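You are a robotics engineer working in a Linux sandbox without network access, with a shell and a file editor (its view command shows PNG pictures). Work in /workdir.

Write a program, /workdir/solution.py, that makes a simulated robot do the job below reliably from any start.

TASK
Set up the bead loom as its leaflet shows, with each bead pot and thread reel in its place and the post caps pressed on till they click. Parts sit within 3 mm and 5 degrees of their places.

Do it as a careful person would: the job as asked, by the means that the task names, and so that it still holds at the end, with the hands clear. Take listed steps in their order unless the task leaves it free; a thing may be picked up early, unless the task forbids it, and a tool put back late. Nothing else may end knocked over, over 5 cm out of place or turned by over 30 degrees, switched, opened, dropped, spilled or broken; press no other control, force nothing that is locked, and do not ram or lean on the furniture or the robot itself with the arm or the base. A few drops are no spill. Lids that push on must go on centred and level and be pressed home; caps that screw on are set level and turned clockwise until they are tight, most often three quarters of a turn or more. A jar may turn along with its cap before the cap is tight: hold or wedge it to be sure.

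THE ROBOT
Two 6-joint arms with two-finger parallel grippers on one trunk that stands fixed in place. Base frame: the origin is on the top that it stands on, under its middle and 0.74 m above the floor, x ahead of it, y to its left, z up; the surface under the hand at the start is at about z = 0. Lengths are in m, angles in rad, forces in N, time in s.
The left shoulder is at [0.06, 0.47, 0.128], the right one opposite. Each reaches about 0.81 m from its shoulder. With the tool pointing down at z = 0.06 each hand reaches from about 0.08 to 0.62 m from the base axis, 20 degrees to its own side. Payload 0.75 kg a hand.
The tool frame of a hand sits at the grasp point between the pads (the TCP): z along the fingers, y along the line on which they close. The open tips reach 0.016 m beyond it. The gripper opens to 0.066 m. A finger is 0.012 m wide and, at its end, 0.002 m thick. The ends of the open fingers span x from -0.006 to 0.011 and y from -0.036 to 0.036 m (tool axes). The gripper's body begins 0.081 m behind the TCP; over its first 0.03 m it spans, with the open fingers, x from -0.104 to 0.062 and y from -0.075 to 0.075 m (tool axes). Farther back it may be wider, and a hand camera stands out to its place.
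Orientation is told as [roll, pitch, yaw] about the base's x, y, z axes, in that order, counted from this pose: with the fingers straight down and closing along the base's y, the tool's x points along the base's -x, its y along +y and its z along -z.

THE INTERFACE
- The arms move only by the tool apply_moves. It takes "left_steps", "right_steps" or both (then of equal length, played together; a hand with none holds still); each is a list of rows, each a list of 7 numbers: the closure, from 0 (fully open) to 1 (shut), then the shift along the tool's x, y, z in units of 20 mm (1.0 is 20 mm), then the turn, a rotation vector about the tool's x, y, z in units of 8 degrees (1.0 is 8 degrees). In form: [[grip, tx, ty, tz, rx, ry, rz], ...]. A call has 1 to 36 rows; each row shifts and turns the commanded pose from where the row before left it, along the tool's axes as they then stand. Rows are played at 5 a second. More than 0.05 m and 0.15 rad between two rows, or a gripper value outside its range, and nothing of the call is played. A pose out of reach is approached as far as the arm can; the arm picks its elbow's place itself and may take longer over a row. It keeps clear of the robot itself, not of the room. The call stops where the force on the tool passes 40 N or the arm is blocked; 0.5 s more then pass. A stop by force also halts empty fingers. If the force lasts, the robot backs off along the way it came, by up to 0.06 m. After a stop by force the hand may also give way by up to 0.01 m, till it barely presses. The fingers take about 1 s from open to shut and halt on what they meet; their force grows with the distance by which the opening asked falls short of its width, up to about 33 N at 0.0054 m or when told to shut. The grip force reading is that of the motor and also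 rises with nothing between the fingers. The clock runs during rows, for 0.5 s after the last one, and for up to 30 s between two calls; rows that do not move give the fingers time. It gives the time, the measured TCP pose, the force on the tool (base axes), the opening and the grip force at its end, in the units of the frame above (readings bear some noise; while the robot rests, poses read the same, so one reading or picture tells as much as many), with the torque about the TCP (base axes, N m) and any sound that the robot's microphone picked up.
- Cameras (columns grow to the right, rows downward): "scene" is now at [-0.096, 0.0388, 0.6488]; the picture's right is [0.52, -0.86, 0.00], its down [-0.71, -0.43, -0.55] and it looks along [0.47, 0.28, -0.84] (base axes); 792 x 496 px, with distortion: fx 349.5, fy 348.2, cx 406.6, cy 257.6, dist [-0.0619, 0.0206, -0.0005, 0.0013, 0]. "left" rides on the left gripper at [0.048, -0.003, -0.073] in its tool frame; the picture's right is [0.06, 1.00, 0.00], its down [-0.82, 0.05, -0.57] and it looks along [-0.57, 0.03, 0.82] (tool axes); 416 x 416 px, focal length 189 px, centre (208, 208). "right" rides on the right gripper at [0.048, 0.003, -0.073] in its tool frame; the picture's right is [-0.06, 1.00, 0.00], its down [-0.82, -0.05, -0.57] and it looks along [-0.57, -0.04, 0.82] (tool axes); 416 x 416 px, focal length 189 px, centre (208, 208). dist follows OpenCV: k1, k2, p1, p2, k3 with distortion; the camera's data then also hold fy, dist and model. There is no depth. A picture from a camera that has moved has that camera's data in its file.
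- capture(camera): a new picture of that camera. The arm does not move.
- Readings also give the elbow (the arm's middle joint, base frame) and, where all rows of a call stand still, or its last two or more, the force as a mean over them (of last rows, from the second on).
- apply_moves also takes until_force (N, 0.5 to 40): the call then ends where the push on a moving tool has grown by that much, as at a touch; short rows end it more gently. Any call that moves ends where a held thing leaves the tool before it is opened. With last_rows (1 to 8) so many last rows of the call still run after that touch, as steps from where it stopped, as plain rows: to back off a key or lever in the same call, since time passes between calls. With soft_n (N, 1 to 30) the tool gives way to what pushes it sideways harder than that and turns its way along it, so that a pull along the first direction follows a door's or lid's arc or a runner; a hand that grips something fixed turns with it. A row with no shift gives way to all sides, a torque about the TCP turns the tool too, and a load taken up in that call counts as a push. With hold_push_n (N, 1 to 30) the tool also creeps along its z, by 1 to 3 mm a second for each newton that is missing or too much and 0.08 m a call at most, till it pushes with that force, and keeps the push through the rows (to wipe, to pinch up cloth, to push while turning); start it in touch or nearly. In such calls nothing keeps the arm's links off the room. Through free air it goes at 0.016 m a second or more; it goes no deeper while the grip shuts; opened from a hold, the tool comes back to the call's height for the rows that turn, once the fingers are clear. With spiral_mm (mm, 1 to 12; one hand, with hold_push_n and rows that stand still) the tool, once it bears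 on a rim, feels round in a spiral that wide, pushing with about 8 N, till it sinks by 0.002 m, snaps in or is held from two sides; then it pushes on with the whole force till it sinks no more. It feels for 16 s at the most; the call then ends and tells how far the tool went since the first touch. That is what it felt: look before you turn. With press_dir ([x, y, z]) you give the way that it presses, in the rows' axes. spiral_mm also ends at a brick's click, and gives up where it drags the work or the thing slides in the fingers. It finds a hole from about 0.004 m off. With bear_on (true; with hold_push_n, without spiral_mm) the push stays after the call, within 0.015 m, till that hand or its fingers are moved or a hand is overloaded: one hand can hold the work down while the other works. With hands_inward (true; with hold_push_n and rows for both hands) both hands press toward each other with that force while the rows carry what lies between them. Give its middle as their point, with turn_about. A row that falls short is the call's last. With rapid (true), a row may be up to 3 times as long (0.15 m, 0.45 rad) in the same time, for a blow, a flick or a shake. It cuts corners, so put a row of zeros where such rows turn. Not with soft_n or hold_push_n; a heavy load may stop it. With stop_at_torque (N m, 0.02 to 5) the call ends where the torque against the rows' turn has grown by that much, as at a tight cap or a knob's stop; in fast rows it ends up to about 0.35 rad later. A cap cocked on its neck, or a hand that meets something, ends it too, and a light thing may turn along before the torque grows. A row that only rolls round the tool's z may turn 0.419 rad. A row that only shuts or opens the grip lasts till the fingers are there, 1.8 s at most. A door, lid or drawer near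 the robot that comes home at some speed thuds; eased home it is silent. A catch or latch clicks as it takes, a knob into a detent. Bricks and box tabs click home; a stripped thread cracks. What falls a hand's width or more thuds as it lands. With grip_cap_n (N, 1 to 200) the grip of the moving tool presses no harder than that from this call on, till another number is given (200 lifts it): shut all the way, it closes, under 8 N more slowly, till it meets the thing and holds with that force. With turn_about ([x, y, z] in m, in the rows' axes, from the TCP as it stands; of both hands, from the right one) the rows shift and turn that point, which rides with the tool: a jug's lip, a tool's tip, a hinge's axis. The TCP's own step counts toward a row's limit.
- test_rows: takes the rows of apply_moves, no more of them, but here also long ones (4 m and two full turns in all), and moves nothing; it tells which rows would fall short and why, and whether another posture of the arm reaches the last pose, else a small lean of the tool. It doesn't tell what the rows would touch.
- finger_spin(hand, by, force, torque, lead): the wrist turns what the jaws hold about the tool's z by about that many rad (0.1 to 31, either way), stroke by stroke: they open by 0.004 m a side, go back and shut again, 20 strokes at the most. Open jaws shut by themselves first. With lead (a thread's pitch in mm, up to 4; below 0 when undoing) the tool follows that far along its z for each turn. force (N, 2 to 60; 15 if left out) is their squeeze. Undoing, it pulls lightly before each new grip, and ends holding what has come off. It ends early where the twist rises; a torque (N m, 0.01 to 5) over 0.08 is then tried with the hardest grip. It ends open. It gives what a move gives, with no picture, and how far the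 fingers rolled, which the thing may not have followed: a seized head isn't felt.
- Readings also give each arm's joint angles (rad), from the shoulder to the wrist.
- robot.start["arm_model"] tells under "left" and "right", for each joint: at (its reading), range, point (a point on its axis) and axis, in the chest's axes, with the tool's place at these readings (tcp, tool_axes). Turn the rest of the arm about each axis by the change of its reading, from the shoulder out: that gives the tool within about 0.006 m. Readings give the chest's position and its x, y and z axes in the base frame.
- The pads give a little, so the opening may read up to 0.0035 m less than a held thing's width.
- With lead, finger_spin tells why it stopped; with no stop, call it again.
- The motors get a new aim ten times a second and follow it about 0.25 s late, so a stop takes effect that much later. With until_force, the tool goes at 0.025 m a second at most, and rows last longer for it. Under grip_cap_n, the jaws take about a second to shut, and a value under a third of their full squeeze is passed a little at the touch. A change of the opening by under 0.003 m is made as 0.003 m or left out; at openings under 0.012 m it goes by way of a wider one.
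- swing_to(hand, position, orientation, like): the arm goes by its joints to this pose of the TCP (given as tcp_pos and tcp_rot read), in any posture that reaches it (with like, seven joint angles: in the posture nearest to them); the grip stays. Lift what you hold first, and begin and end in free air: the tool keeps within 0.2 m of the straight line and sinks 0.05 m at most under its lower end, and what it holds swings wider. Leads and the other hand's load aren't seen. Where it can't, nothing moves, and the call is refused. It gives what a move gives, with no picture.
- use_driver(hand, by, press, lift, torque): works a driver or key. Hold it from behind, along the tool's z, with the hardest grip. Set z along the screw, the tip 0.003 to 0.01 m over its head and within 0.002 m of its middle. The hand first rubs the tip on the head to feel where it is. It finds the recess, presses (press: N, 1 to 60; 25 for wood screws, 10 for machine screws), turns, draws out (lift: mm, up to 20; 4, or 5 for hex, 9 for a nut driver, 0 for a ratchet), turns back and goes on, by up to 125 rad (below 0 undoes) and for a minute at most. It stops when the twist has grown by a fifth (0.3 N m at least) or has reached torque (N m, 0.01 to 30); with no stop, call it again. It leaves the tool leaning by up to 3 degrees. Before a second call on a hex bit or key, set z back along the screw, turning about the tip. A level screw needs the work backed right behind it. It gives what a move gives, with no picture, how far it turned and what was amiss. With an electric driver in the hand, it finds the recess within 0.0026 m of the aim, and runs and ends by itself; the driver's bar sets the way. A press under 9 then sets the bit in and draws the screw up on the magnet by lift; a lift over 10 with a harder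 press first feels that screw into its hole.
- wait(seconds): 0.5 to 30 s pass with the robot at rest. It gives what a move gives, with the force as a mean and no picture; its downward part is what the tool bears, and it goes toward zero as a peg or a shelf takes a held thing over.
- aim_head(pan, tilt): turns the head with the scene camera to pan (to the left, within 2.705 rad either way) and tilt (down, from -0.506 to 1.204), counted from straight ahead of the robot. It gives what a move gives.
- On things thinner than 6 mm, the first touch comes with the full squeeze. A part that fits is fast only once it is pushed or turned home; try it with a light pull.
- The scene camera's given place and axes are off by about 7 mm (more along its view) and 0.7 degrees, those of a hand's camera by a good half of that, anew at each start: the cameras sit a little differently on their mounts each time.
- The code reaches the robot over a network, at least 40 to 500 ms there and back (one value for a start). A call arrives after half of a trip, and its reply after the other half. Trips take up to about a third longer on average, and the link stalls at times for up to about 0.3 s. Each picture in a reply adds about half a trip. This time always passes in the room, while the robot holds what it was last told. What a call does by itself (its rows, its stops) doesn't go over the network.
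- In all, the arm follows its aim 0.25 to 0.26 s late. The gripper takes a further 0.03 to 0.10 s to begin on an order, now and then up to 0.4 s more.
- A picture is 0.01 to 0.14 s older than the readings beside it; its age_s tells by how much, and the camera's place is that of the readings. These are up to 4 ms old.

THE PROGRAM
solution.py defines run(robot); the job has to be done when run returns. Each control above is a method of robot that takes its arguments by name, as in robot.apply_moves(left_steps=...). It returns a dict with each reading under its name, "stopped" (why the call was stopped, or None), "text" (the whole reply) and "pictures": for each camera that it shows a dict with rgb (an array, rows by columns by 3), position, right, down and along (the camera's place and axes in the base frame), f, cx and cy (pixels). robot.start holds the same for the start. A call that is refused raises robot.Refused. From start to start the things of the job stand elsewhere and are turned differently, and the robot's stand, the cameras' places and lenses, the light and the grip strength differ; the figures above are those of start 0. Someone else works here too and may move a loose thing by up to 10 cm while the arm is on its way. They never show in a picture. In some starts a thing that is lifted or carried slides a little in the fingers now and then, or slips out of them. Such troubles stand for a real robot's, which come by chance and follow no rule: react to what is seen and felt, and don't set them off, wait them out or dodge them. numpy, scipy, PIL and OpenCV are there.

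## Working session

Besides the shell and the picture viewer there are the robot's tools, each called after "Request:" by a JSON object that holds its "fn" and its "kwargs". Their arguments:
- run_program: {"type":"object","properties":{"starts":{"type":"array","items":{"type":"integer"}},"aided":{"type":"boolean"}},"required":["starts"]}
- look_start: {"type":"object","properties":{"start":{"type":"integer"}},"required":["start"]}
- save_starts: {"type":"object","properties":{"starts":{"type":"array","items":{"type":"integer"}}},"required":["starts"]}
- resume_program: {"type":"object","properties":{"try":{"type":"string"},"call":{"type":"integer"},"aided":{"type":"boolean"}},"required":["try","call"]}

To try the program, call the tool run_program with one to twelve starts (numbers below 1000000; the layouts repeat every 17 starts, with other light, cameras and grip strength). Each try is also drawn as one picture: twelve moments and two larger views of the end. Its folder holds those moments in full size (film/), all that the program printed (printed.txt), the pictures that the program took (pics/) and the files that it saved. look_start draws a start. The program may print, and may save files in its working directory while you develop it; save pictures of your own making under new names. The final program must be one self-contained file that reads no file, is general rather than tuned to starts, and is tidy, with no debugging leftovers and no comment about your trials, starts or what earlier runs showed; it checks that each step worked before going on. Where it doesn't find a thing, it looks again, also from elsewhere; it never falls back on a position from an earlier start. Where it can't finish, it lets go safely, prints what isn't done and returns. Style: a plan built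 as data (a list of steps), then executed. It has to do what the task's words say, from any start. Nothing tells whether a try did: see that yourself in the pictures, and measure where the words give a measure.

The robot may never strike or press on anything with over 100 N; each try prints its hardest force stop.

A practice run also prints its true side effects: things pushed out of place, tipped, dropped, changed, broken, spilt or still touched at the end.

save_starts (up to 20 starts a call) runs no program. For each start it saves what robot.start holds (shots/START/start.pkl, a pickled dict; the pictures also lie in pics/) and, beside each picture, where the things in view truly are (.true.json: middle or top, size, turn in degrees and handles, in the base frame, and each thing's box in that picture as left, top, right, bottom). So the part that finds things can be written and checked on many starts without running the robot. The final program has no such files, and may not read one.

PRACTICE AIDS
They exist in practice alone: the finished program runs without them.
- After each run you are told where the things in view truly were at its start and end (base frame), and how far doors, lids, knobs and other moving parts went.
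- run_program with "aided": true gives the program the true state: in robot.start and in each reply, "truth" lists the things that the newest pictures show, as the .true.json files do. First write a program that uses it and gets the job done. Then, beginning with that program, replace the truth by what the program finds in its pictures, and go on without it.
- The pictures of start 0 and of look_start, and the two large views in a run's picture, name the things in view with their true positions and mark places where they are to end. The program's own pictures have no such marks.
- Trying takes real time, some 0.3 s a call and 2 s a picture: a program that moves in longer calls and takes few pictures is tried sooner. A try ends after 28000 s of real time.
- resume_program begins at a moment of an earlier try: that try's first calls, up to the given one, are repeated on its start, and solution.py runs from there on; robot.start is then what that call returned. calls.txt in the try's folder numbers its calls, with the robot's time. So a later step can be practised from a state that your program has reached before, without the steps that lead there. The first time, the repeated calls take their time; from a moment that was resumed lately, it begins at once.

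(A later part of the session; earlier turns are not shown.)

```bash
cd /workdir; ls runs | tail -5; grep "DROPPED\|SETBACK\|!!\|END" runs/023*/log.txt | cut -c1-220; wc -l src/*.py
```

```text
023_start64
023_start65
023_start66
023_start67
023_start69
runs/023_start61/log.txt: 120 c54 !! apply_moves stopped in row 6 (right hand): it sank and bears again, or is held from two sides; the commanded pose is now t {}
runs/023_start61/log.txt: 159 c79 !! apply_moves stopped in row 6 (right hand): it sank and bears again, or is held from two sides; the commanded pose is now t {}
runs/023_start61/log.txt: 361 c202 !! apply_moves stopped in row 6 (left hand): it sank and bears again, or is held from two sides; the commanded pose is now th {}
runs/023_start61/log.txt: 388 c221 DROPPED post at [245.9 266.6 172.0]
runs/023_start61/log.txt: 388 c221 SETBACK the post has slipped out of the fingers
runs/023_start61/log.txt: 784 c475 !! apply_moves  {'heard': 'snap'}
runs/023_start61/log.txt: 842 c514 !! apply_moves  {'heard': 'snap'}
runs/023_start61/log.txt: 904 c549 !! apply_moves  {'heard': 'snap'}
runs/023_start61/log.txt: 955 c582 !! apply_moves  {'heard': 'snap'}
runs/023_start61/log.txt: 978 c594 END done 17 clicked 4 cpu 65
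runs/023_start62/log.txt: 181 c92 !! apply_moves stopped in row 6 (right hand): it sank and bears again, or is held from two sides; the commanded pose is now t {}
runs/023_start62/log.txt: 465 c236 !! apply_moves  {'heard': 'thud'}
runs/023_start62/log.txt: 468 c238 DROPPED cap at [373.4 320.5 145.8]
runs/023_start62/log.txt: 468 c238 SETBACK the cap has slipped out of the fingers
runs/023_start62/log.txt: 559 c292 !! apply_moves stopped in row 6 (left hand): it sank and bears again, or is held from two sides; the commanded pose is now th {}
runs/023_start62/log.txt: 669 c342 !! apply_moves  {'left hand out of reach, approached as far as the arm can': "row 1 (row 1: the arm can't take that pose from this posture; short by 0.0 m and 0.052 rad)"}
runs/023_start62/log.txt: 845 c431 !! apply_moves  {'heard': 'snap'}
runs/023_start62/log.txt: 952 c477 !! apply_moves  {'heard': 'snap'}
runs/023_start62/log.txt:1016 c510 !! apply_moves  {'heard': 'snap'}
runs/023_start62/log.txt:1076 c543 !! apply_moves  {'heard': 'snap'}
runs/023_start62/log.txt:1099 c555 END done 17 clicked 4 cpu 80
runs/023_start63/log.txt:  92 c43 !! apply_moves stopped in row 6 (right hand): it sank and bears again, or is held from two sides; the commanded pose is now t {}
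runs/023_start63/log.txt: 376 c215 !! apply_moves  {'heard': 'thud'}
runs/023_start63/log.txt: 379 c217 DROPPED post at [248.6 289.7 172.2]
runs/023_start63/log.txt: 379 c217 SETBACK the post has slipped out of the fingers
runs/023_start63/log.txt: 771 c449 !! apply_moves  {'heard': 'snap'}
runs/023_start63/log.txt: 869 c504 !! apply_moves  {'heard': 'snap'}
runs/023_start63/log.txt: 913 c530 !! apply_moves  {'heard': 'snap'}
runs/023_start63/log.txt: 960 c560 !! apply_moves  {'heard': 'snap'}
runs/023_start63/log.txt: 981 c572 END done 17 clicked 4 cpu 65
runs/023_start64/log.txt:  61 c24 SETBACK the red pot is not where it was
runs/023_start64/log.txt: 264 c126 !! apply_moves stopped in row 6 (right hand): it sank and bears again, or is held from two sides; the commanded pose is now t {}
runs/023_start64/log.txt: 438 c225 !! apply_moves stopped in row 6 (left hand): it sank and bears again, or is held from two sides; the commanded pose is now th {}
runs/023_start64/log.txt: 510 c266 !! apply_moves  {'heard': 'thud'}
runs/023_start64/log.txt: 513 c268 DROPPED post at [395.9 326.3 170.4]
runs/023_start64/log.txt: 513 c268 SETBACK the post has slipped out of the fingers
runs/023_start64/log.txt: 684 c345 !! apply_moves stopped in row 6 (left hand): it sank and bears again, or is held from two sides; the commanded pose is now th {}
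runs/023_start64/log.txt: 962 c495 !! apply_moves  {'heard': 'snap'}
runs/023_start64/log.txt:1069 c548 !! apply_moves  {'heard': 'snap'}
runs/023_start64/log.txt:1132 c581 !! apply_moves  {'heard': 'snap'}
runs/023_start64/log.txt:1209 c617 !! apply_moves  {'heard': 'snap'}
runs/023_start64/log.txt:1229 c628 END done 17 clicked 4 cpu 86
runs/023_start65/log.txt: 159 c97 SETBACK the loom is not where it was
runs/023_start65/log.txt: 190 c113 !! apply_moves  {'heard': 'thud'}
runs/023_start65/log.txt: 193 c115 DROPPED blue pot at [312.6 -46.6 149.7]
runs/023_start65/log.txt: 193 c115 SETBACK the blue pot has slipped out of the fingers
runs/023_start65/log.txt: 313 c199 !! apply_moves stopped in row 6 (left hand): it sank and bears again, or is held from two sides; the commanded pose is now th {}
runs/023_start65/log.txt: 508 c315 !! apply_moves stopped in row 6 (left hand): it sank and bears again, or is held from two sides; the commanded pose is now th {}
runs/023_start65/log.txt: 580 c364 !! apply_moves stopped in row 6 (left hand): it sank and bears again, or is held from two sides; the commanded pose is now th {}
runs/023_start65/log.txt: 722 c459 !! apply_moves stopped in row 6 (right hand): it sank and bears again, or is held from two sides; the commanded pose is now t {}
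runs/023_start65/log.txt: 777 c492 !! apply_moves  {'heard': 'snap'}
runs/023_start65/log.txt: 876 c545 !! apply_moves  {'heard': 'snap'}
runs/023_start65/log.txt: 926 c579 !! apply_moves  {'heard': 'snap'}
runs/023_start65/log.txt: 979 c612 !! apply_moves  {'heard': 'snap'}
runs/023_start65/log.txt: 999 c624 END done 17 clicked 4 cpu 75
runs/023_start66/log.txt: 176 c76 !! apply_moves stopped in row 6 (right hand): it sank and bears again, or is held from two sides; the commanded pose is now t {}
runs/023_start66/log.txt: 250 c125 !! apply_moves stopped in row 6 (right hand): it sank and bears again, or is held from two sides; the commanded pose is now t {}
runs/023_start66/log.txt: 559 c318 !! apply_moves stopped in row 6 (left hand): it sank and bears again, or is held from two sides; the commanded pose is now th {}
runs/023_start66/log.txt: 824 c466 !! apply_moves  {'heard': 'snap'}
runs/023_start66/log.txt: 919 c521 !! apply_moves  {'heard': 'snap'}
runs/023_start66/log.txt: 966 c553 !! apply_moves  {'heard': 'snap'}
runs/023_start66/log.txt: 986 c568 !! apply_moves  {'heard': 'thud'}
runs/023_start66/log.txt: 989 c570 DROPPED cap at [300.0 -87.6 142.7]
runs/023_start66/log.txt: 989 c570 SETBACK the cap has slipped out of the fingers
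runs/023_start66/log.txt:1063 c615 !! apply_moves  {'heard': 'snap'}
runs/023_start66/log.txt:1083 c627 END done 17 clicked 4 cpu 81
runs/023_start67/log.txt: 156 c69 !! apply_moves stopped in row 6 (right hand): it sank and bears again, or is held from two sides; the commanded pose is now t {}
runs/023_start67/log.txt: 246 c118 !! apply_moves stopped in row 6 (right hand): it sank and bears again, or is held from two sides; the commanded pose is now t {}
runs/023_start67/log.txt: 545 c288 !! apply_moves stopped in row 6 (left hand): it sank and bears again, or is held from two sides; the commanded pose is now th {}
runs/023_start67/log.txt: 690 c354 !! apply_moves  {'heard': 'thud'}
runs/023_start67/log.txt: 693 c356 DROPPED cap at [105.8 -40.5 153.3]
runs/023_start67/log.txt: 693 c356 SETBACK the cap has slipped out of the fingers
runs/023_start67/log.txt: 857 c421 !! apply_moves  {'heard': 'snap'}
runs/023_start67/log.txt: 979 c474 !! apply_moves  {'heard': 'snap'}
runs/023_start67/log.txt:1047 c508 !! apply_moves  {'heard': 'snap'}
runs/023_start67/log.txt:1111 c541 !! apply_moves  {'heard': 'snap'}
runs/023_start67/log.txt:1136 c553 END done 17 clicked 4 cpu 114
runs/023_start69/log.txt:  93 c55 !! apply_moves  {'heard': 'thud'}
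runs/023_start69/log.txt:  96 c57 DROPPED red pot at [218.7 134.8 156.2]
runs/023_start69/log.txt:  96 c57 SETBACK the red pot has slipped out of the fingers
runs/023_start69/log.txt: 233 c145 !! apply_moves stopped in row 6 (right hand): it sank and bears again, or is held from two sides; the commanded pose is now t {}
runs/023_start69/log.txt: 261 c165 SETBACK the right hand has come down on something
runs/023_start69/log.txt: 381 c240 !! apply_moves stopped in row 6 (left hand): it sank and bears again, or is held from two sides; the commanded pose is now th {}
runs/023_start69/log.txt: 668 c421 !! apply_moves stopped in row 6 (left hand): the held thing left the tool; the commanded pose is now the measured one {}
runs/023_start69/log.txt: 668 c421 SETBACK the left arm stopped: stopped in row 6 (left hand): the held thing left the tool; the commanded pose is now the measured one
runs/023_start69/log.txt: 861 c535 !! apply_moves  {'heard': 'snap'}
runs/023_start69/log.txt: 942 c581 !! apply_moves  {'heard': 'snap'}
runs/023_start69/log.txt:1003 c613 !! apply_moves  {'heard': 'snap'}
runs/023_start69/log.txt:1075 c650 !! apply_moves  {'heard': 'snap'}
runs/023_start69/log.txt:1094 c661 END done 17 clicked 4 cpu 92
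   145 src/a_geometry.py
   123 src/b_shapes.py
   303 src/c_vision.py
   199 src/d_finder.py
   289 src/e_arm.py
   299 src/f_room.py
   252 src/g_bench.py
   227 src/h_moves.py
   492 src/i_job.py
  2329 total
```

```bash
cd /workdir; cat src/a_geometry.py src/b_shapes.py src/c_vision.py
```

```text
import contextlib
import functools
import itertools
import math
from dataclasses import dataclass

import cv2
import numpy as np
from scipy.spatial.transform import Rotation

cv2.setNumThreads(1)

MM = 0.001
UP = np.array([0.0, 0.0, 1.0])


# ---------------------------------------------------------------- poses

def turn(vector):
    """Rotation matrix of a rotation vector."""
    return cv2.Rodrigues(np.asarray(vector, float))[0]


def turn_vector(matrix):
    return Rotation.from_matrix(matrix).as_rotvec()


def frame(rotation=None, position=(0, 0, 0)):
    pose = np.eye(4)
    if rotation is not None:
        pose[:3, :3] = rotation
    pose[:3, 3] = position
    return pose


def upright(x, y, z=0.0, yaw=0.0):
    return frame(turn([0, 0, yaw]), (x, y, z))


def inverse(pose):
    return frame(pose[:3, :3].T, -pose[:3, :3].T @ pose[:3, 3])


def carry(pose, points):
    return np.asarray(points) @ pose[:3, :3].T + pose[:3, 3]


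def shifted(pose, shift):
    return frame(pose[:3, :3], pose[:3, 3] + shift)


def nudged(pose, step):
    """The pose shifted by step[:3] and turned about its origin by step[3:], both in the outer axes."""
    return frame(turn(step[3:]) @ pose[:3, :3], pose[:3, 3] + step[:3])


def difference(pose, other):
    """The step that nudges `other` into `pose`."""
    return np.r_[pose[:3, 3] - other[:3, 3], turn_vector(pose[:3, :3] @ other[:3, :3].T)]


def yaw_of(pose):
    return np.arctan2(pose[1, 0], pose[0, 0])


def lean_of(pose):
    return np.arccos(np.clip(pose[2, 2], -1, 1))


def wrapped(angle, period=2 * np.pi):
    return (angle + period / 2) % period - period / 2


def length(vector):
    return float(np.linalg.norm(vector))


def unit(vectors):
    return vectors / np.linalg.norm(vectors, axis=-1, keepdims=True)


# ---------------------------------------------------------------- solids

class Prism:
    """A convex outline drawn out along z (sizes in mm), with convex hollows cut out of it."""

    def __init__(self, outline, bottom, top, paint=None, place=None, hollows=(), top_outline=None):
        outline = np.asarray(outline, float)
        above = outline if top_outline is None else np.asarray(top_outline, float)
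        n = len(outline)
        corners = np.vstack([np.c_[outline, np.full(n, bottom)], np.c_[above, np.full(n, top)]]) * MM
        if place is not None:
            corners = carry(place, corners)
        this, after = np.arange(n), (np.arange(n) + 1) % n
        axis = np.cross(corners[1] - corners[0], corners[2] - corners[1])
        normals = np.vstack([np.cross(corners[after] - corners[this], corners[this + n] - corners[this]), -axis, axis])
        self.normals = normals / np.linalg.norm(normals, axis=1)[:, None]
        self.offsets = (self.normals * corners[np.r_[this, 0, n]]).sum(1)
        self.ends = np.vstack([np.c_[this, after], np.c_[this + n, after + n], np.c_[after, after + n]])
        self.faces = np.vstack([np.c_[this, np.full(n, n)], np.c_[this, np.full(n, n + 1)], np.c_[this, after]])
        self.smooth = np.r_[np.zeros(2 * n, bool), np.full(n, n > 8)]
        self.corners, self.paint, self.hollows = corners, paint, hollows
        self.middle = corners.mean(0)
        self.radius = np.linalg.norm(corners - self.middle, axis=1).max()

    def _span(self, origin, rays):
        slope = rays @ self.normals.T
        slope[np.abs(slope) < 1e-12] = 1e-12
        reach = (self.offsets - self.normals @ origin) / slope
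        entry, leave = np.where(slope < 0, reach, -np.inf), np.where(slope > 0, reach, np.inf)
        return entry.max(1), leave.min(1), entry.argmax(1), leave.argmin(1)

    def cast(self, origin, rays):
        """How far each unit ray goes before it meets the prism, and the normal there."""
        near, far, face, _ = self._span(origin, rays)
        normal = self.normals[face]
        for hollow in self.hollows:
            start, end, _, wall = hollow._span(origin, rays)
            inside = (start <= near + 1e-6) & (near < end)
            near = np.where(inside, end + 2e-6, near)
            normal[inside] = -hollow.normals[wall[inside]]
        return np.where((near < far) & (near > 0), near, np.inf), normal

    def edges(self, eye):
        """End points of the edges that may show from `eye`."""
        found = []
        for prism in (self, *self.hollows):
            facing = (prism.normals @ eye > prism.offsets)[prism.faces]
            shows = facing.any(1) if prism is self else np.ones(len(facing), bool)
            shows &= ~prism.smooth | (facing[:, 0] != facing[:, 1])
            found.append(prism.corners[prism.ends[shows]])
        return np.vstack(found)

    def depth_outside(self, points):
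        """A lower bound of each point's distance from the prism; below zero inside it."""
        return (points @ self.normals.T - self.offsets).max(1)


def oblong(width, depth, x=0.0, y=0.0):
    return np.array([[-1, -1], [1, -1], [1, 1], [-1, 1]]) * [width / 2, depth / 2] + [x, y]


def disc(diameter, x=0.0, y=0.0, sides=28):
    angle = np.arange(sides) * 2 * np.pi / sides
    return np.c_[np.cos(angle), np.sin(angle)] * diameter / 2 + [x, y]


# ---------------------------------------------------------------- the kit

# Each paint's brightness, redness and yellowness against the table's (log units), and how far the last two vary.
PAINTS = {
    "table": (0.0, 0.0, 0.0, 0.04, 0.05), "pine": (0.35, -0.07, -0.01, 0.03, 0.04), "pin": (0.0, -0.09, -0.02, 0.05, 0.06),
    "cherry": (-0.54, 0.31, 0.10, 0.08, 0.08), "mahogany": (-0.42, 0.27, 0.17, 0.07, 0.08),
    "walnut": (-0.66, 0.04, -0.09, 0.07, 0.08), "barrel": (-0.2, 0.24, 0.12, 0.06, 0.07),
    "steel": (0.1, -0.14, -0.19, 0.06, 0.06), "spring": (-0.2, -0.1, -0.18, 0.08, 0.07),
    "lid": (0.38, -0.14, -0.2, 0.07, 0.07), "white": (0.33, -0.13, -0.18, 0.06, 0.07), "paper": (0.35, -0.14, -0.17, 0.06, 0.07),
    "red": (-0.3, 0.55, -0.24, 0.25, 0.11), "blue": (-0.3, -0.42, -0.7, 0.18, 0.25), "yellow": (-0.2, 0.05, 0.8, 0.08, 0.25),
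    "black": (-1.1, -0.13, -0.22, 0.06, 0.07), "finger": (-1.15, -0.12, -0.18, 0.06, 0.07),
}
GLARE = {"red": [(0.2, 0.2, -0.18, 0.1, 0.08)], "blue": [(0.15, -0.26, -0.42, 0.08, 0.08)],
         "white": [(0.45, -0.05, -0.08, 0.04, 0.04)], "lid": [(0.45, -0.05, -0.08, 0.05, 0.05)]}
BOTH = (-1, 1)
ALONG_Y = frame(turn([-np.pi / 2, 0, 0]))
BOARD_TOP = 9.5
WIDEST_PART = 62        # mm that the fingers can take
RESTS = [turn(np.pi / 2 * np.array(way)) for way in ((0, 0, 0), (0, -1, 0), (1, 0, 0), (0, 2, 0))]      # z, x, y and -z up


@dataclass(eq=False)
class Kind:
    """A kind of thing. Its origin is its middle, its z is up when it stands as in the leaflet; sizes are in mm."""
    name: str
    size: tuple
    solids: list
    round: bool = False
    period: float = np.pi       # the turn about z after which it looks the same

    @property
    def shape(self):
        return self.name.split()[-1]

    @property
    def half(self):
        return np.array(self.size) * MM / 2

    @property
    def rests(self):
        """The rolls from upright in which it can lie on a level surface and look different."""
        return [RESTS[number] for number in {"roller": [0], "reel": [0, 1], "pot": [0, 1, 3]}.get(self.shape, range(4))]

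    def turns_from(self, up):
        """The quarter turns in the hand that it takes to stand it upright from where its axis `up` points upward."""
        if up[2] > 0.5 or self.shape == "roller":
            return 0
        return 1 if up[2] > -0.5 and np.abs(np.cross(up, UP)) @ self.size < WIDEST_PART else 2

    def standing(self, x, y, yaw=0.0, rest=np.eye(3), level=0.0):
        """Its pose on a level surface, rolled by `rest` from upright."""
        return frame(turn([0, 0, yaw]) @ rest, (x, y, level + np.abs(rest[2]) @ self.half))


def post():
    slot, socket = Prism(oblong(9.2, 21.5), 6, 32), Prism(oblong(12, 12), -32, -19)
    return Kind("post", (25.6, 21.5, 64), [Prism(oblong(25.6, 21.5), -32, 32, "cherry", hollows=[slot, socket])])


def comb():
    solids = [Prism(oblong(21.5, 96), -30, 22, "mahogany"), Prism(disc(6.4, 0, -27, 10), -40.5, 40.5, "spring", ALONG_Y)]
    for side in BOTH:
        end = oblong(9.4, 5.6, 0, side * 43.3)
        solids += [Prism(end, 22, 29.5, "mahogany"), Prism(end, 29.5, 30, "steel")]
    return Kind("comb", (21.5, 96, 60), solids)


def roller():
    solids = [Prism(disc(20, sides=20), -33.2, 33.2, "barrel", ALONG_Y)]
    for side in BOTH:
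        solids.append(Prism(disc(6.8, sides=12), *sorted((side * 33.2, side * 60.2)), "steel", ALONG_Y))
        solids.append(Prism(disc(23.6, sides=12), *sorted((side * 60.2, side * 75)), "walnut", ALONG_Y))
    return Kind("roller", (23, 150, 23), solids)


def pot(paint):
    solids = [Prism(disc(34.5), -14, 7, paint), Prism(disc(36), 7, 14, "lid"), Prism(disc(29), 14, 14.1, paint),
              Prism(disc(33), -14.1, -14, "lid")]
    return Kind(paint + " pot", (36, 36, 28), solids, True)


def reel(paint):
    core = Prism(disc(18.4, sides=20), -19, 19, "lid", hollows=[Prism(disc(6.9, sides=12), -19, 19)])
    return Kind(paint + " reel", (29, 29, 38), [Prism(disc(29), -15, 15, paint), core], True)


def cap():
    socket = Prism(oblong(26.4, 22.4), -7.9, 0)
    return Kind("cap", (33.5, 29.5, 16), [Prism(oblong(33.5, 29.5), -7.9, 7.9, "walnut", hollows=[socket])])


def loom():
    """The loom's base: x runs along the board, and the rings are on its -y side."""
    top = BOARD_TOP
    solids = [Prism(oblong(333.7, 134), -top, top, "pine")]
    for a, b in itertools.product(BOTH, BOTH):
        solids.append(Prism(oblong(11, 11, a * 145, b * 46), top, top + 12.2, "cherry"))
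        solids.append(Prism(disc(7.3, a * 102, b * 30, 14), top, top + 11.7, "cherry"))
    solids += [Prism(disc(5.3, a * 35, 36, 12), top, top + 26.7, "pin") for a in BOTH]
    for x in (-56, 0, 56):
        solids.append(Prism(disc(44.7, x, -26), top, top + 6, "walnut", hollows=[Prism(disc(37.7, x, -26), top, top + 6)]))
    return Kind("loom", (334, 134, 2 * top), solids, period=2 * np.pi)


def leaflet():
    """A leaflet on its stand, leaning back along x."""
    wedge = Prism(oblong(174, 440), -126, 126, "paper", top_outline=oblong(2, 440, 86))
    return Kind("leaflet", (174, 440, 252), [wedge], period=2 * np.pi)


def fingers(opening):
    """The two fingers' front halves in the tool frame."""
    def section(side, x0, x1, y0, y1):
        return oblong(x1 - x0, y1 - y0, (x0 + x1) / 2, side * (y0 + y1 + opening / MM) / 2)
    return [Prism(section(side, -22.4, 19, 5.7, 27.3), -41, 15.7, "finger", top_outline=section(side, -2.05, 7.75, 0.1, 1.8))
            for side in BOTH]


KINDS = {kind.name: kind for kind in (post(), comb(), roller(), cap(), pot("red"), pot("white"), pot("blue"),
                                      reel("black"), reel("yellow"))}
LOOM, LEAFLET, PEG = loom(), leaflet(), Kind("peg", (11, 11, 12.2), [])


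# ---------------------------------------------------------------- pictures

TO_TONES = np.array([[0.3, 0.5, 0.2], [1, -1, 0], [0, 1, -1]], np.float32)   # brightness, redness, yellowness
TONE_SPREAD = np.array([0.30, 0.07, 0.11])
DARK_FLOOR = 12.0
PAINT_NAMES = list(PAINTS)
PAINT_TONES = np.array([PAINTS[name][:3] for name in PAINT_NAMES])


class View:
    """A picture with its camera's pose (x right, y down, z along) and the steps in tone at each pixel."""

    def __init__(self, picture, pose=None):
        self.rgb = np.asarray(picture["rgb"])
        self.size = np.array(self.rgb.shape[1::-1])
        self.focal = np.array([picture["f"], picture.get("fy", picture["f"])])
        self.centre = np.array([picture["cx"], picture["cy"]]) - 0.5
        self.dist = np.asarray(picture["dist"], float) if picture.get("dist") is not None else None
        axes = Rotation.from_matrix(np.c_[picture["right"], picture["down"], picture["along"]]).as_matrix()
        self.told_pose = frame(axes, picture["position"])
        self.pose = self.told_pose if pose is None else pose
        self.hidden = np.zeros(self.rgb.shape[:2], np.uint8)
        self._steps = {}

    def steps(self, blur):
        """Gradients along x and y, scaled so that an edge gives its full step in log tone."""
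        if blur not in self._steps:
            image = self.rgb.astype(np.float32)
            sharp = cv2.GaussianBlur(image, (0, 0), blur)
            scale = 2.5 * np.hypot(blur, 0.9) / (cv2.GaussianBlur(image, (0, 0), 2.0 + blur) + DARK_FLOOR)
            self._steps[blur] = [cv2.transform(cv2.Scharr(sharp, cv2.CV_32F, *way, scale=1 / 32) * scale.astype(np.float32),
                                               TO_TONES) for way in ((1, 0), (0, 1))]
        return self._steps[blur]

    def light(self):
        """A factor that turns the steps back into steps in light; in log tone an edge lies too far to its dark side."""
        image = self.rgb.astype(np.float32) @ TO_TONES[0]
        return (cv2.GaussianBlur(image, (0, 0), 2.6) + DARK_FLOOR) * np.sqrt(cv2.GaussianBlur(image, (0, 0), 0.6) + 3)

    def pixels(self, local):
        """Pixels of points that are given in the camera's axes."""
        flat = local[..., :2] / np.maximum(local[..., 2:], 1e-3)
        if self.dist is not None:
            k1, k2, p1, p2, _ = self.dist
            x, y = flat[..., 0], flat[..., 1]
            r2 = np.minimum(x * x + y * y, 4.0)
            gain = 1 + k1 * r2 + k2 * r2 * r2
            flat = np.stack([x * gain + 2 * p1 * x * y + p2 * (r2 + 2 * x * x),
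                             y * gain + p1 * (r2 + 2 * y * y) + 2 * p2 * x * y], -1)
        return flat * self.focal + self.centre

    def project(self, points):
        return self.pixels(carry(inverse(self.pose), points))

    def rays(self, pixels):
        pixels = np.asarray(pixels, float).reshape(-1, 2)
        local = np.c_[(pixels - self.centre) / self.focal, np.ones(len(pixels))]
        if self.dist is not None:
            for _ in range(6):
                local[:, :2] += (pixels - self.pixels(local)) / self.focal
        return local @ self.pose[:3, :3].T / np.linalg.norm(local, axis=1)[:, None]

    def on_level(self, pixels, z):
        rays, eye = self.rays(pixels), self.pose[:3, 3]
        return eye + rays * ((z - eye[2]) / np.minimum(rays[:, 2], -1e-3))[:, None]

    def shows(self, pixels, border=3):
        inside = ((pixels > border) & (pixels < self.size - 1 - border)).all(-1)
        column, row = np.moveaxis(np.clip(np.rint(pixels), 0, self.size - 1).astype(int), -1, 0)
        return inside & (self.hidden[row, column] == 0)


@dataclass(eq=False)
class Body:
    kind: Kind
    pose: np.ndarray
    guessed: bool = False   # its pose is only roughly known

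    @property
    def solids(self):
        return self.kind.solids

    @property
    def at(self):
        return self.pose[:3, 3]

    @property
    def rise(self):
        """How far it reaches above and below its middle."""
        return np.abs(self.pose[2, :3]) @ self.kind.half

    @property
    def askew(self):
        """Whether it does anything but stand upright on the table."""
        return lean_of(self.pose) > 0.1 or self.at[2] - self.rise > 0.01

    def filling(self, share):
        """Points spread through a share of its box."""
        return carry(self.pose, np.mgrid[-1:1:3j, -1:1:7j, -1:1:3j].reshape(3, -1).T * share * self.kind.half)


def cast_rays(view, rays, bodies):
    """For each ray: how far it goes, and the normal, the paint and the number of the body that it meets."""
    eye = view.pose[:3, 3]
    down = rays[:, 2] < -1e-3
    reach = np.where(down, -eye[2] / np.where(down, rays[:, 2], -1), 9.0) + 0.004
    normal = np.tile(UP, (len(rays), 1))
    paint, owner = np.full(len(rays), PAINT_NAMES.index("table")), np.full(len(rays), -1)
    for number, body in enumerate(bodies):
        origin, local = carry(inverse(body.pose), eye), rays @ body.pose[:3, :3]
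        for solid in body.solids:
            towards = solid.middle - origin
            near = np.flatnonzero(towards @ towards - (local @ towards) ** 2 < solid.radius ** 2)
            if len(near):
                distance, face = solid.cast(origin, local[near])
                first = distance < reach[near]
                near = near[first]
                reach[near], normal[near] = distance[first], face[first] @ body.pose[:3, :3].T
                paint[near], owner[near] = PAINT_NAMES.index(solid.paint), number
    return reach, normal, paint, owner


class Outline:
    """Points on the edges of some bodies that a view should show, with the step in tone to expect at each."""

    def __init__(self, view, bodies, others=(), spacing=3.0):
        points, normals, owners = [], [], []
        for number, body in enumerate(bodies):
            to_camera = inverse(view.pose) @ body.pose
            eye = inverse(to_camera)[:3, 3]
            ends = np.vstack([solid.edges(eye) for solid in body.solids])
            local = carry(to_camera, ends)
            depth = np.maximum(local[:, :, 2].mean(1), 0.04)
            span = np.minimum(np.linalg.norm(np.diff(view.pixels(local), axis=1)[:, 0], axis=1),
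                              2 * view.focal[0] * np.linalg.norm(ends[:, 1] - ends[:, 0], axis=1) / depth)
            count = np.diff(np.floor(np.r_[0, np.cumsum(span)] / spacing)).astype(int)
            edge = np.repeat(np.arange(len(ends)), count)
            share = (np.arange(len(edge)) - np.repeat(np.cumsum(count) - count, count) + 0.5) / count[edge]
            along = ends[edge, 1] - ends[edge, 0]
            spots = ends[edge, 0] + share[:, None] * along
            local = carry(to_camera, spots)
            pixels = view.pixels(local)
            way = view.pixels(carry(to_camera, spots + 1e-3 * along)) - pixels
            keep = (local[:, 2] > 0.02) & view.shows(pixels)
            points.append(spots[keep])
            normals.append(way[keep, ::-1] * [1, -1] / np.linalg.norm(way[keep], axis=1)[:, None])
            owners.append(np.full(keep.sum(), number))
        self.view, self.bodies = view, bodies
        self.points, self.normals, self.owners = np.vstack(points), np.vstack(normals), np.concatenate(owners)
        self._keep_visible([*bodies, *others])

    def _keep_visible(self, scene):
        view, n = self.view, len(self.points)
        pixels = self.pixels(view.pose, [body.pose for body in self.bodies])
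        world = self.in_frame(np.eye(4), [body.pose for body in self.bodies])
        distance = np.linalg.norm(world - view.pose[:3, 3], axis=1)
        offsets = np.array([-0.12, 0.12, -1.6, 1.6])[:, None, None]
        reach, normal, paint, owner = cast_rays(view, view.rays(pixels + offsets * self.normals), scene)
        reach, normal, paint, owner = reach.reshape(4, n), normal.reshape(4, n, 3), paint.reshape(4, n), owner.reshape(4, n)
        slack = 0.0012 + 0.006 * distance
        here = (np.abs(reach[:2] - distance) < slack) & (owner[:2] == self.owners)
        covered = (reach[:2] < distance - slack).any(0)
        step = PAINT_TONES[paint[1]] - PAINT_TONES[paint[0]]
        contrast = np.linalg.norm(step / TONE_SPREAD, axis=1)
        self.plain = contrast < 0.8
        folded = ((normal[0] * normal[1]).sum(1) < 0.7) | ~here.all(0)
        clear = (paint[2:] == paint[:2]).all(0)
        self.strength = np.where(self.plain, 0.35, np.clip(contrast / 3, 0.35, 1)) * np.where(clear, 1, 0.4)
        self.detector = np.where(self.plain[:, None], [1 / 0.3, 0, 0],
                                 step / TONE_SPREAD ** 2 / np.maximum(contrast, 0.1)[:, None] ** 2)
        self.paints = paint[:2].T
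        self.select(here.any(0) & ~covered & (~self.plain | (folded & clear)))

    def select(self, keep):
        for name in ("points", "normals", "owners", "plain", "strength", "detector", "paints"):
            setattr(self, name, getattr(self, name)[keep])

    def in_frame(self, outer, poses):
        local = np.empty_like(self.points)
        back = inverse(outer)
        for number, pose in enumerate(poses):
            mine = self.owners == number
            local[mine] = carry(back @ pose, self.points[mine])
        return local

    def pixels(self, camera, poses):
        return self.view.pixels(self.in_frame(camera, poses))

    def response(self, pixels, blur):
        """How much the picture at pixels[i, j] looks like edge point i; about 1 for a full match."""
        grid = pixels.astype(np.float32)
        along_x, along_y = (cv2.remap(steps, grid, None, cv2.INTER_LINEAR) for steps in self.view.steps(blur))
        value = (np.einsum("ijk,ik->ij", along_x, (self.detector * self.normals[:, :1]).astype(np.float32))
                 + np.einsum("ijk,ik->ij", along_y, (self.detector * self.normals[:, 1:]).astype(np.float32)))
        return np.where(self.plain[:, None], np.abs(value), value)

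    def match(self, pixels, reach):
        """Each point's offset along its normal to the likeliest edge nearby, and how good that edge is."""
        offsets = np.arange(-np.ceil(2 * reach) - 2, np.ceil(2 * reach) + 2.5) / 2
        grid = np.float32(pixels[:, None] + offsets[:, None] * self.normals[:, None])
        profile, points = self.response(grid, 0.6), np.arange(len(pixels))
        middle = profile[:, 2:-2]
        peak = (middle >= profile[:, 1:-3]) & (middle > profile[:, 3:-1]) & (middle > 0.15)
        best = np.where(peak, np.minimum(middle, 1.0) * np.exp(-0.5 * (offsets[2:-2] / (0.8 * reach)) ** 2), 0).argmax(1)
        quality = np.where(peak, np.clip(middle / 0.5, 0, 1), 0)[points, best]
        profile *= cv2.remap(self.view.light, grid, None, cv2.INTER_LINEAR)
        before, top, after = (profile[points, best + step] for step in (0, 2, 4))
        offset = offsets[best + 2] + np.clip(0.5 * (before - after) / np.minimum(before - 2 * top + after, -1e-6), -0.9, 0.9)
        return np.where(quality > 0, offset, 0), quality


@dataclass
class Fit:
    values: np.ndarray      # the fitted unknowns
    spread: np.ndarray      # their covariance
    support: np.ndarray     # for each body, the share of its outline that the picture bears out
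    seen: np.ndarray        # for each body, how much outline is in view


def place_all(view, bodies, model, values):
    view.pose, poses = model(values)
    for body, pose in zip(bodies, poses):
        body.pose = pose


def search(view, bodies, others, model, trials, blur, spacing=4.0):
    """Scores rows of trial values, all near the first one, by how well the bodies' outlines meet edges."""
    place_all(view, bodies, model, trials[0])
    outline = Outline(view, bodies, others, spacing)
    if len(outline.points) < 6:
        return np.zeros(len(trials))
    start = outline.in_frame(*model(trials[0]))
    slopes = np.stack([(outline.in_frame(*model(trials[0] + step)) - start) / 1e-4
                       for step in np.eye(trials.shape[1]) * 1e-4], 1).astype(np.float32)
    scores = []
    for moves in np.array_split(trials - trials[0], 1 + len(trials) * len(start) // 100000):
        local = start[:, None].astype(np.float32) + moves.astype(np.float32) @ slopes
        scores.append(outline.strength @ np.clip(outline.response(view.pixels(local), blur), -0.2, 0.7))
    return np.concatenate(scores) / (0.7 * outline.strength.sum())


def refine(view, bodies, others, model, values, prior, reaches=(5, 3, 2, 1.5), mean=None, trust=1.0):
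    """Fits the unknowns of `model` (values -> camera pose, body poses) to the edges; `prior` is their covariance."""
    values, spacing = np.array(values, float), 2.5
    mean = np.zeros(len(values)) if mean is None else mean
    firmness = np.linalg.inv(np.diag(np.square(prior)) if np.ndim(prior) == 1 else prior)
    system = firmness
    for reach in reaches:
        place_all(view, bodies, model, values)
        outline = Outline(view, bodies, others, spacing)
        if len(outline.points) < 4:
            return Fit(values, np.linalg.inv(firmness), np.zeros(len(bodies)), np.zeros(len(bodies)))
        pixels = outline.pixels(*model(values))
        offset, quality = outline.match(pixels, reach)
        slope = np.stack([((outline.pixels(*model(values + step)) - pixels) * outline.normals).sum(1) / 1e-5
                          for step in np.eye(len(values)) * 1e-5], 1)
        change = np.zeros(len(values))
        for scale in (reach, reach / 2, reach / 3, reach / 3):
            weight = trust * outline.strength * quality / (1 + ((offset - slope @ change) / scale) ** 2) ** 2
            system = firmness + slope.T * weight @ slope
            change = np.linalg.solve(system, slope.T * weight @ offset - firmness @ (values - mean))
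        values += change
    place_all(view, bodies, model, values)
    borne = outline.strength * quality * (np.abs(offset - slope @ change) < 1.0)
    seen = np.bincount(outline.owners, outline.strength, len(bodies))
    return Fit(values, np.linalg.inv(system), np.bincount(outline.owners, borne, len(bodies)) / np.maximum(seen, 1e-6),
               seen * spacing)


def locate(view, bodies, others, model, prior, trust=1.0):
    """Like refine, but first searches, from coarse to fine, as far as the prior lets the outline stray."""
    prior = np.diag(np.square(prior)) if np.ndim(prior) == 1 else prior
    root, values = np.linalg.cholesky(prior), np.zeros(len(prior))
    place_all(view, bodies, model, values)
    outline = Outline(view, bodies, others, 6.0)
    if len(outline.points) < len(prior):
        return refine(view, bodies, others, model, values, prior, trust=trust)
    pixels = outline.pixels(*model(values))
    slope = np.stack([(outline.pixels(*model(1e-3 * way)) - pixels).ravel() / 1e-3 for way in root.T], 1)
    _, sizes, ways = np.linalg.svd(slope / np.sqrt(len(pixels)), full_matrices=False)
    reach, per_pixel = 2.7 * sizes, ways @ root.T / np.maximum(sizes, 1e-6)[:, None]
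    while reach.max() > 3.5:
        step = 2.0
        while np.prod(2 * np.round(reach / step) + 1) > 5000:
            step *= 1.1
        moves = lattice(0 * reach, **{f"v{k}": (half, step) for k, half in enumerate(reach)})
        trials = values + moves @ per_pixel
        scores = search(view, bodies, others, model, trials, round(step / 2), max(4.0, step))
        values = trials[(scores - 0.004 * (np.linalg.solve(root, trials.T) ** 2).sum(0)).argmax()]
        reach = np.minimum(reach, 1.2 * step)
    return refine(view, bodies, others, model, values, prior, (4, 3, 2, 1.5), trust=trust)


def lattice(start, **axes):
    """Trial values: `start`, then a grid about it; axes are given as v<index>=(half width, step)."""
    start = np.asarray(start, float)
    ticks = [np.arange(-round(half / step), round(half / step) + 1) * step for half, step in axes.values()]
    grid = np.zeros((int(np.prod([len(t) for t in ticks])), len(start)))
    grid[:, [int(name[1:]) for name in axes]] = np.stack(np.meshgrid(*ticks), -1).reshape(len(grid), -1)
    return np.vstack([start, start + grid])
```

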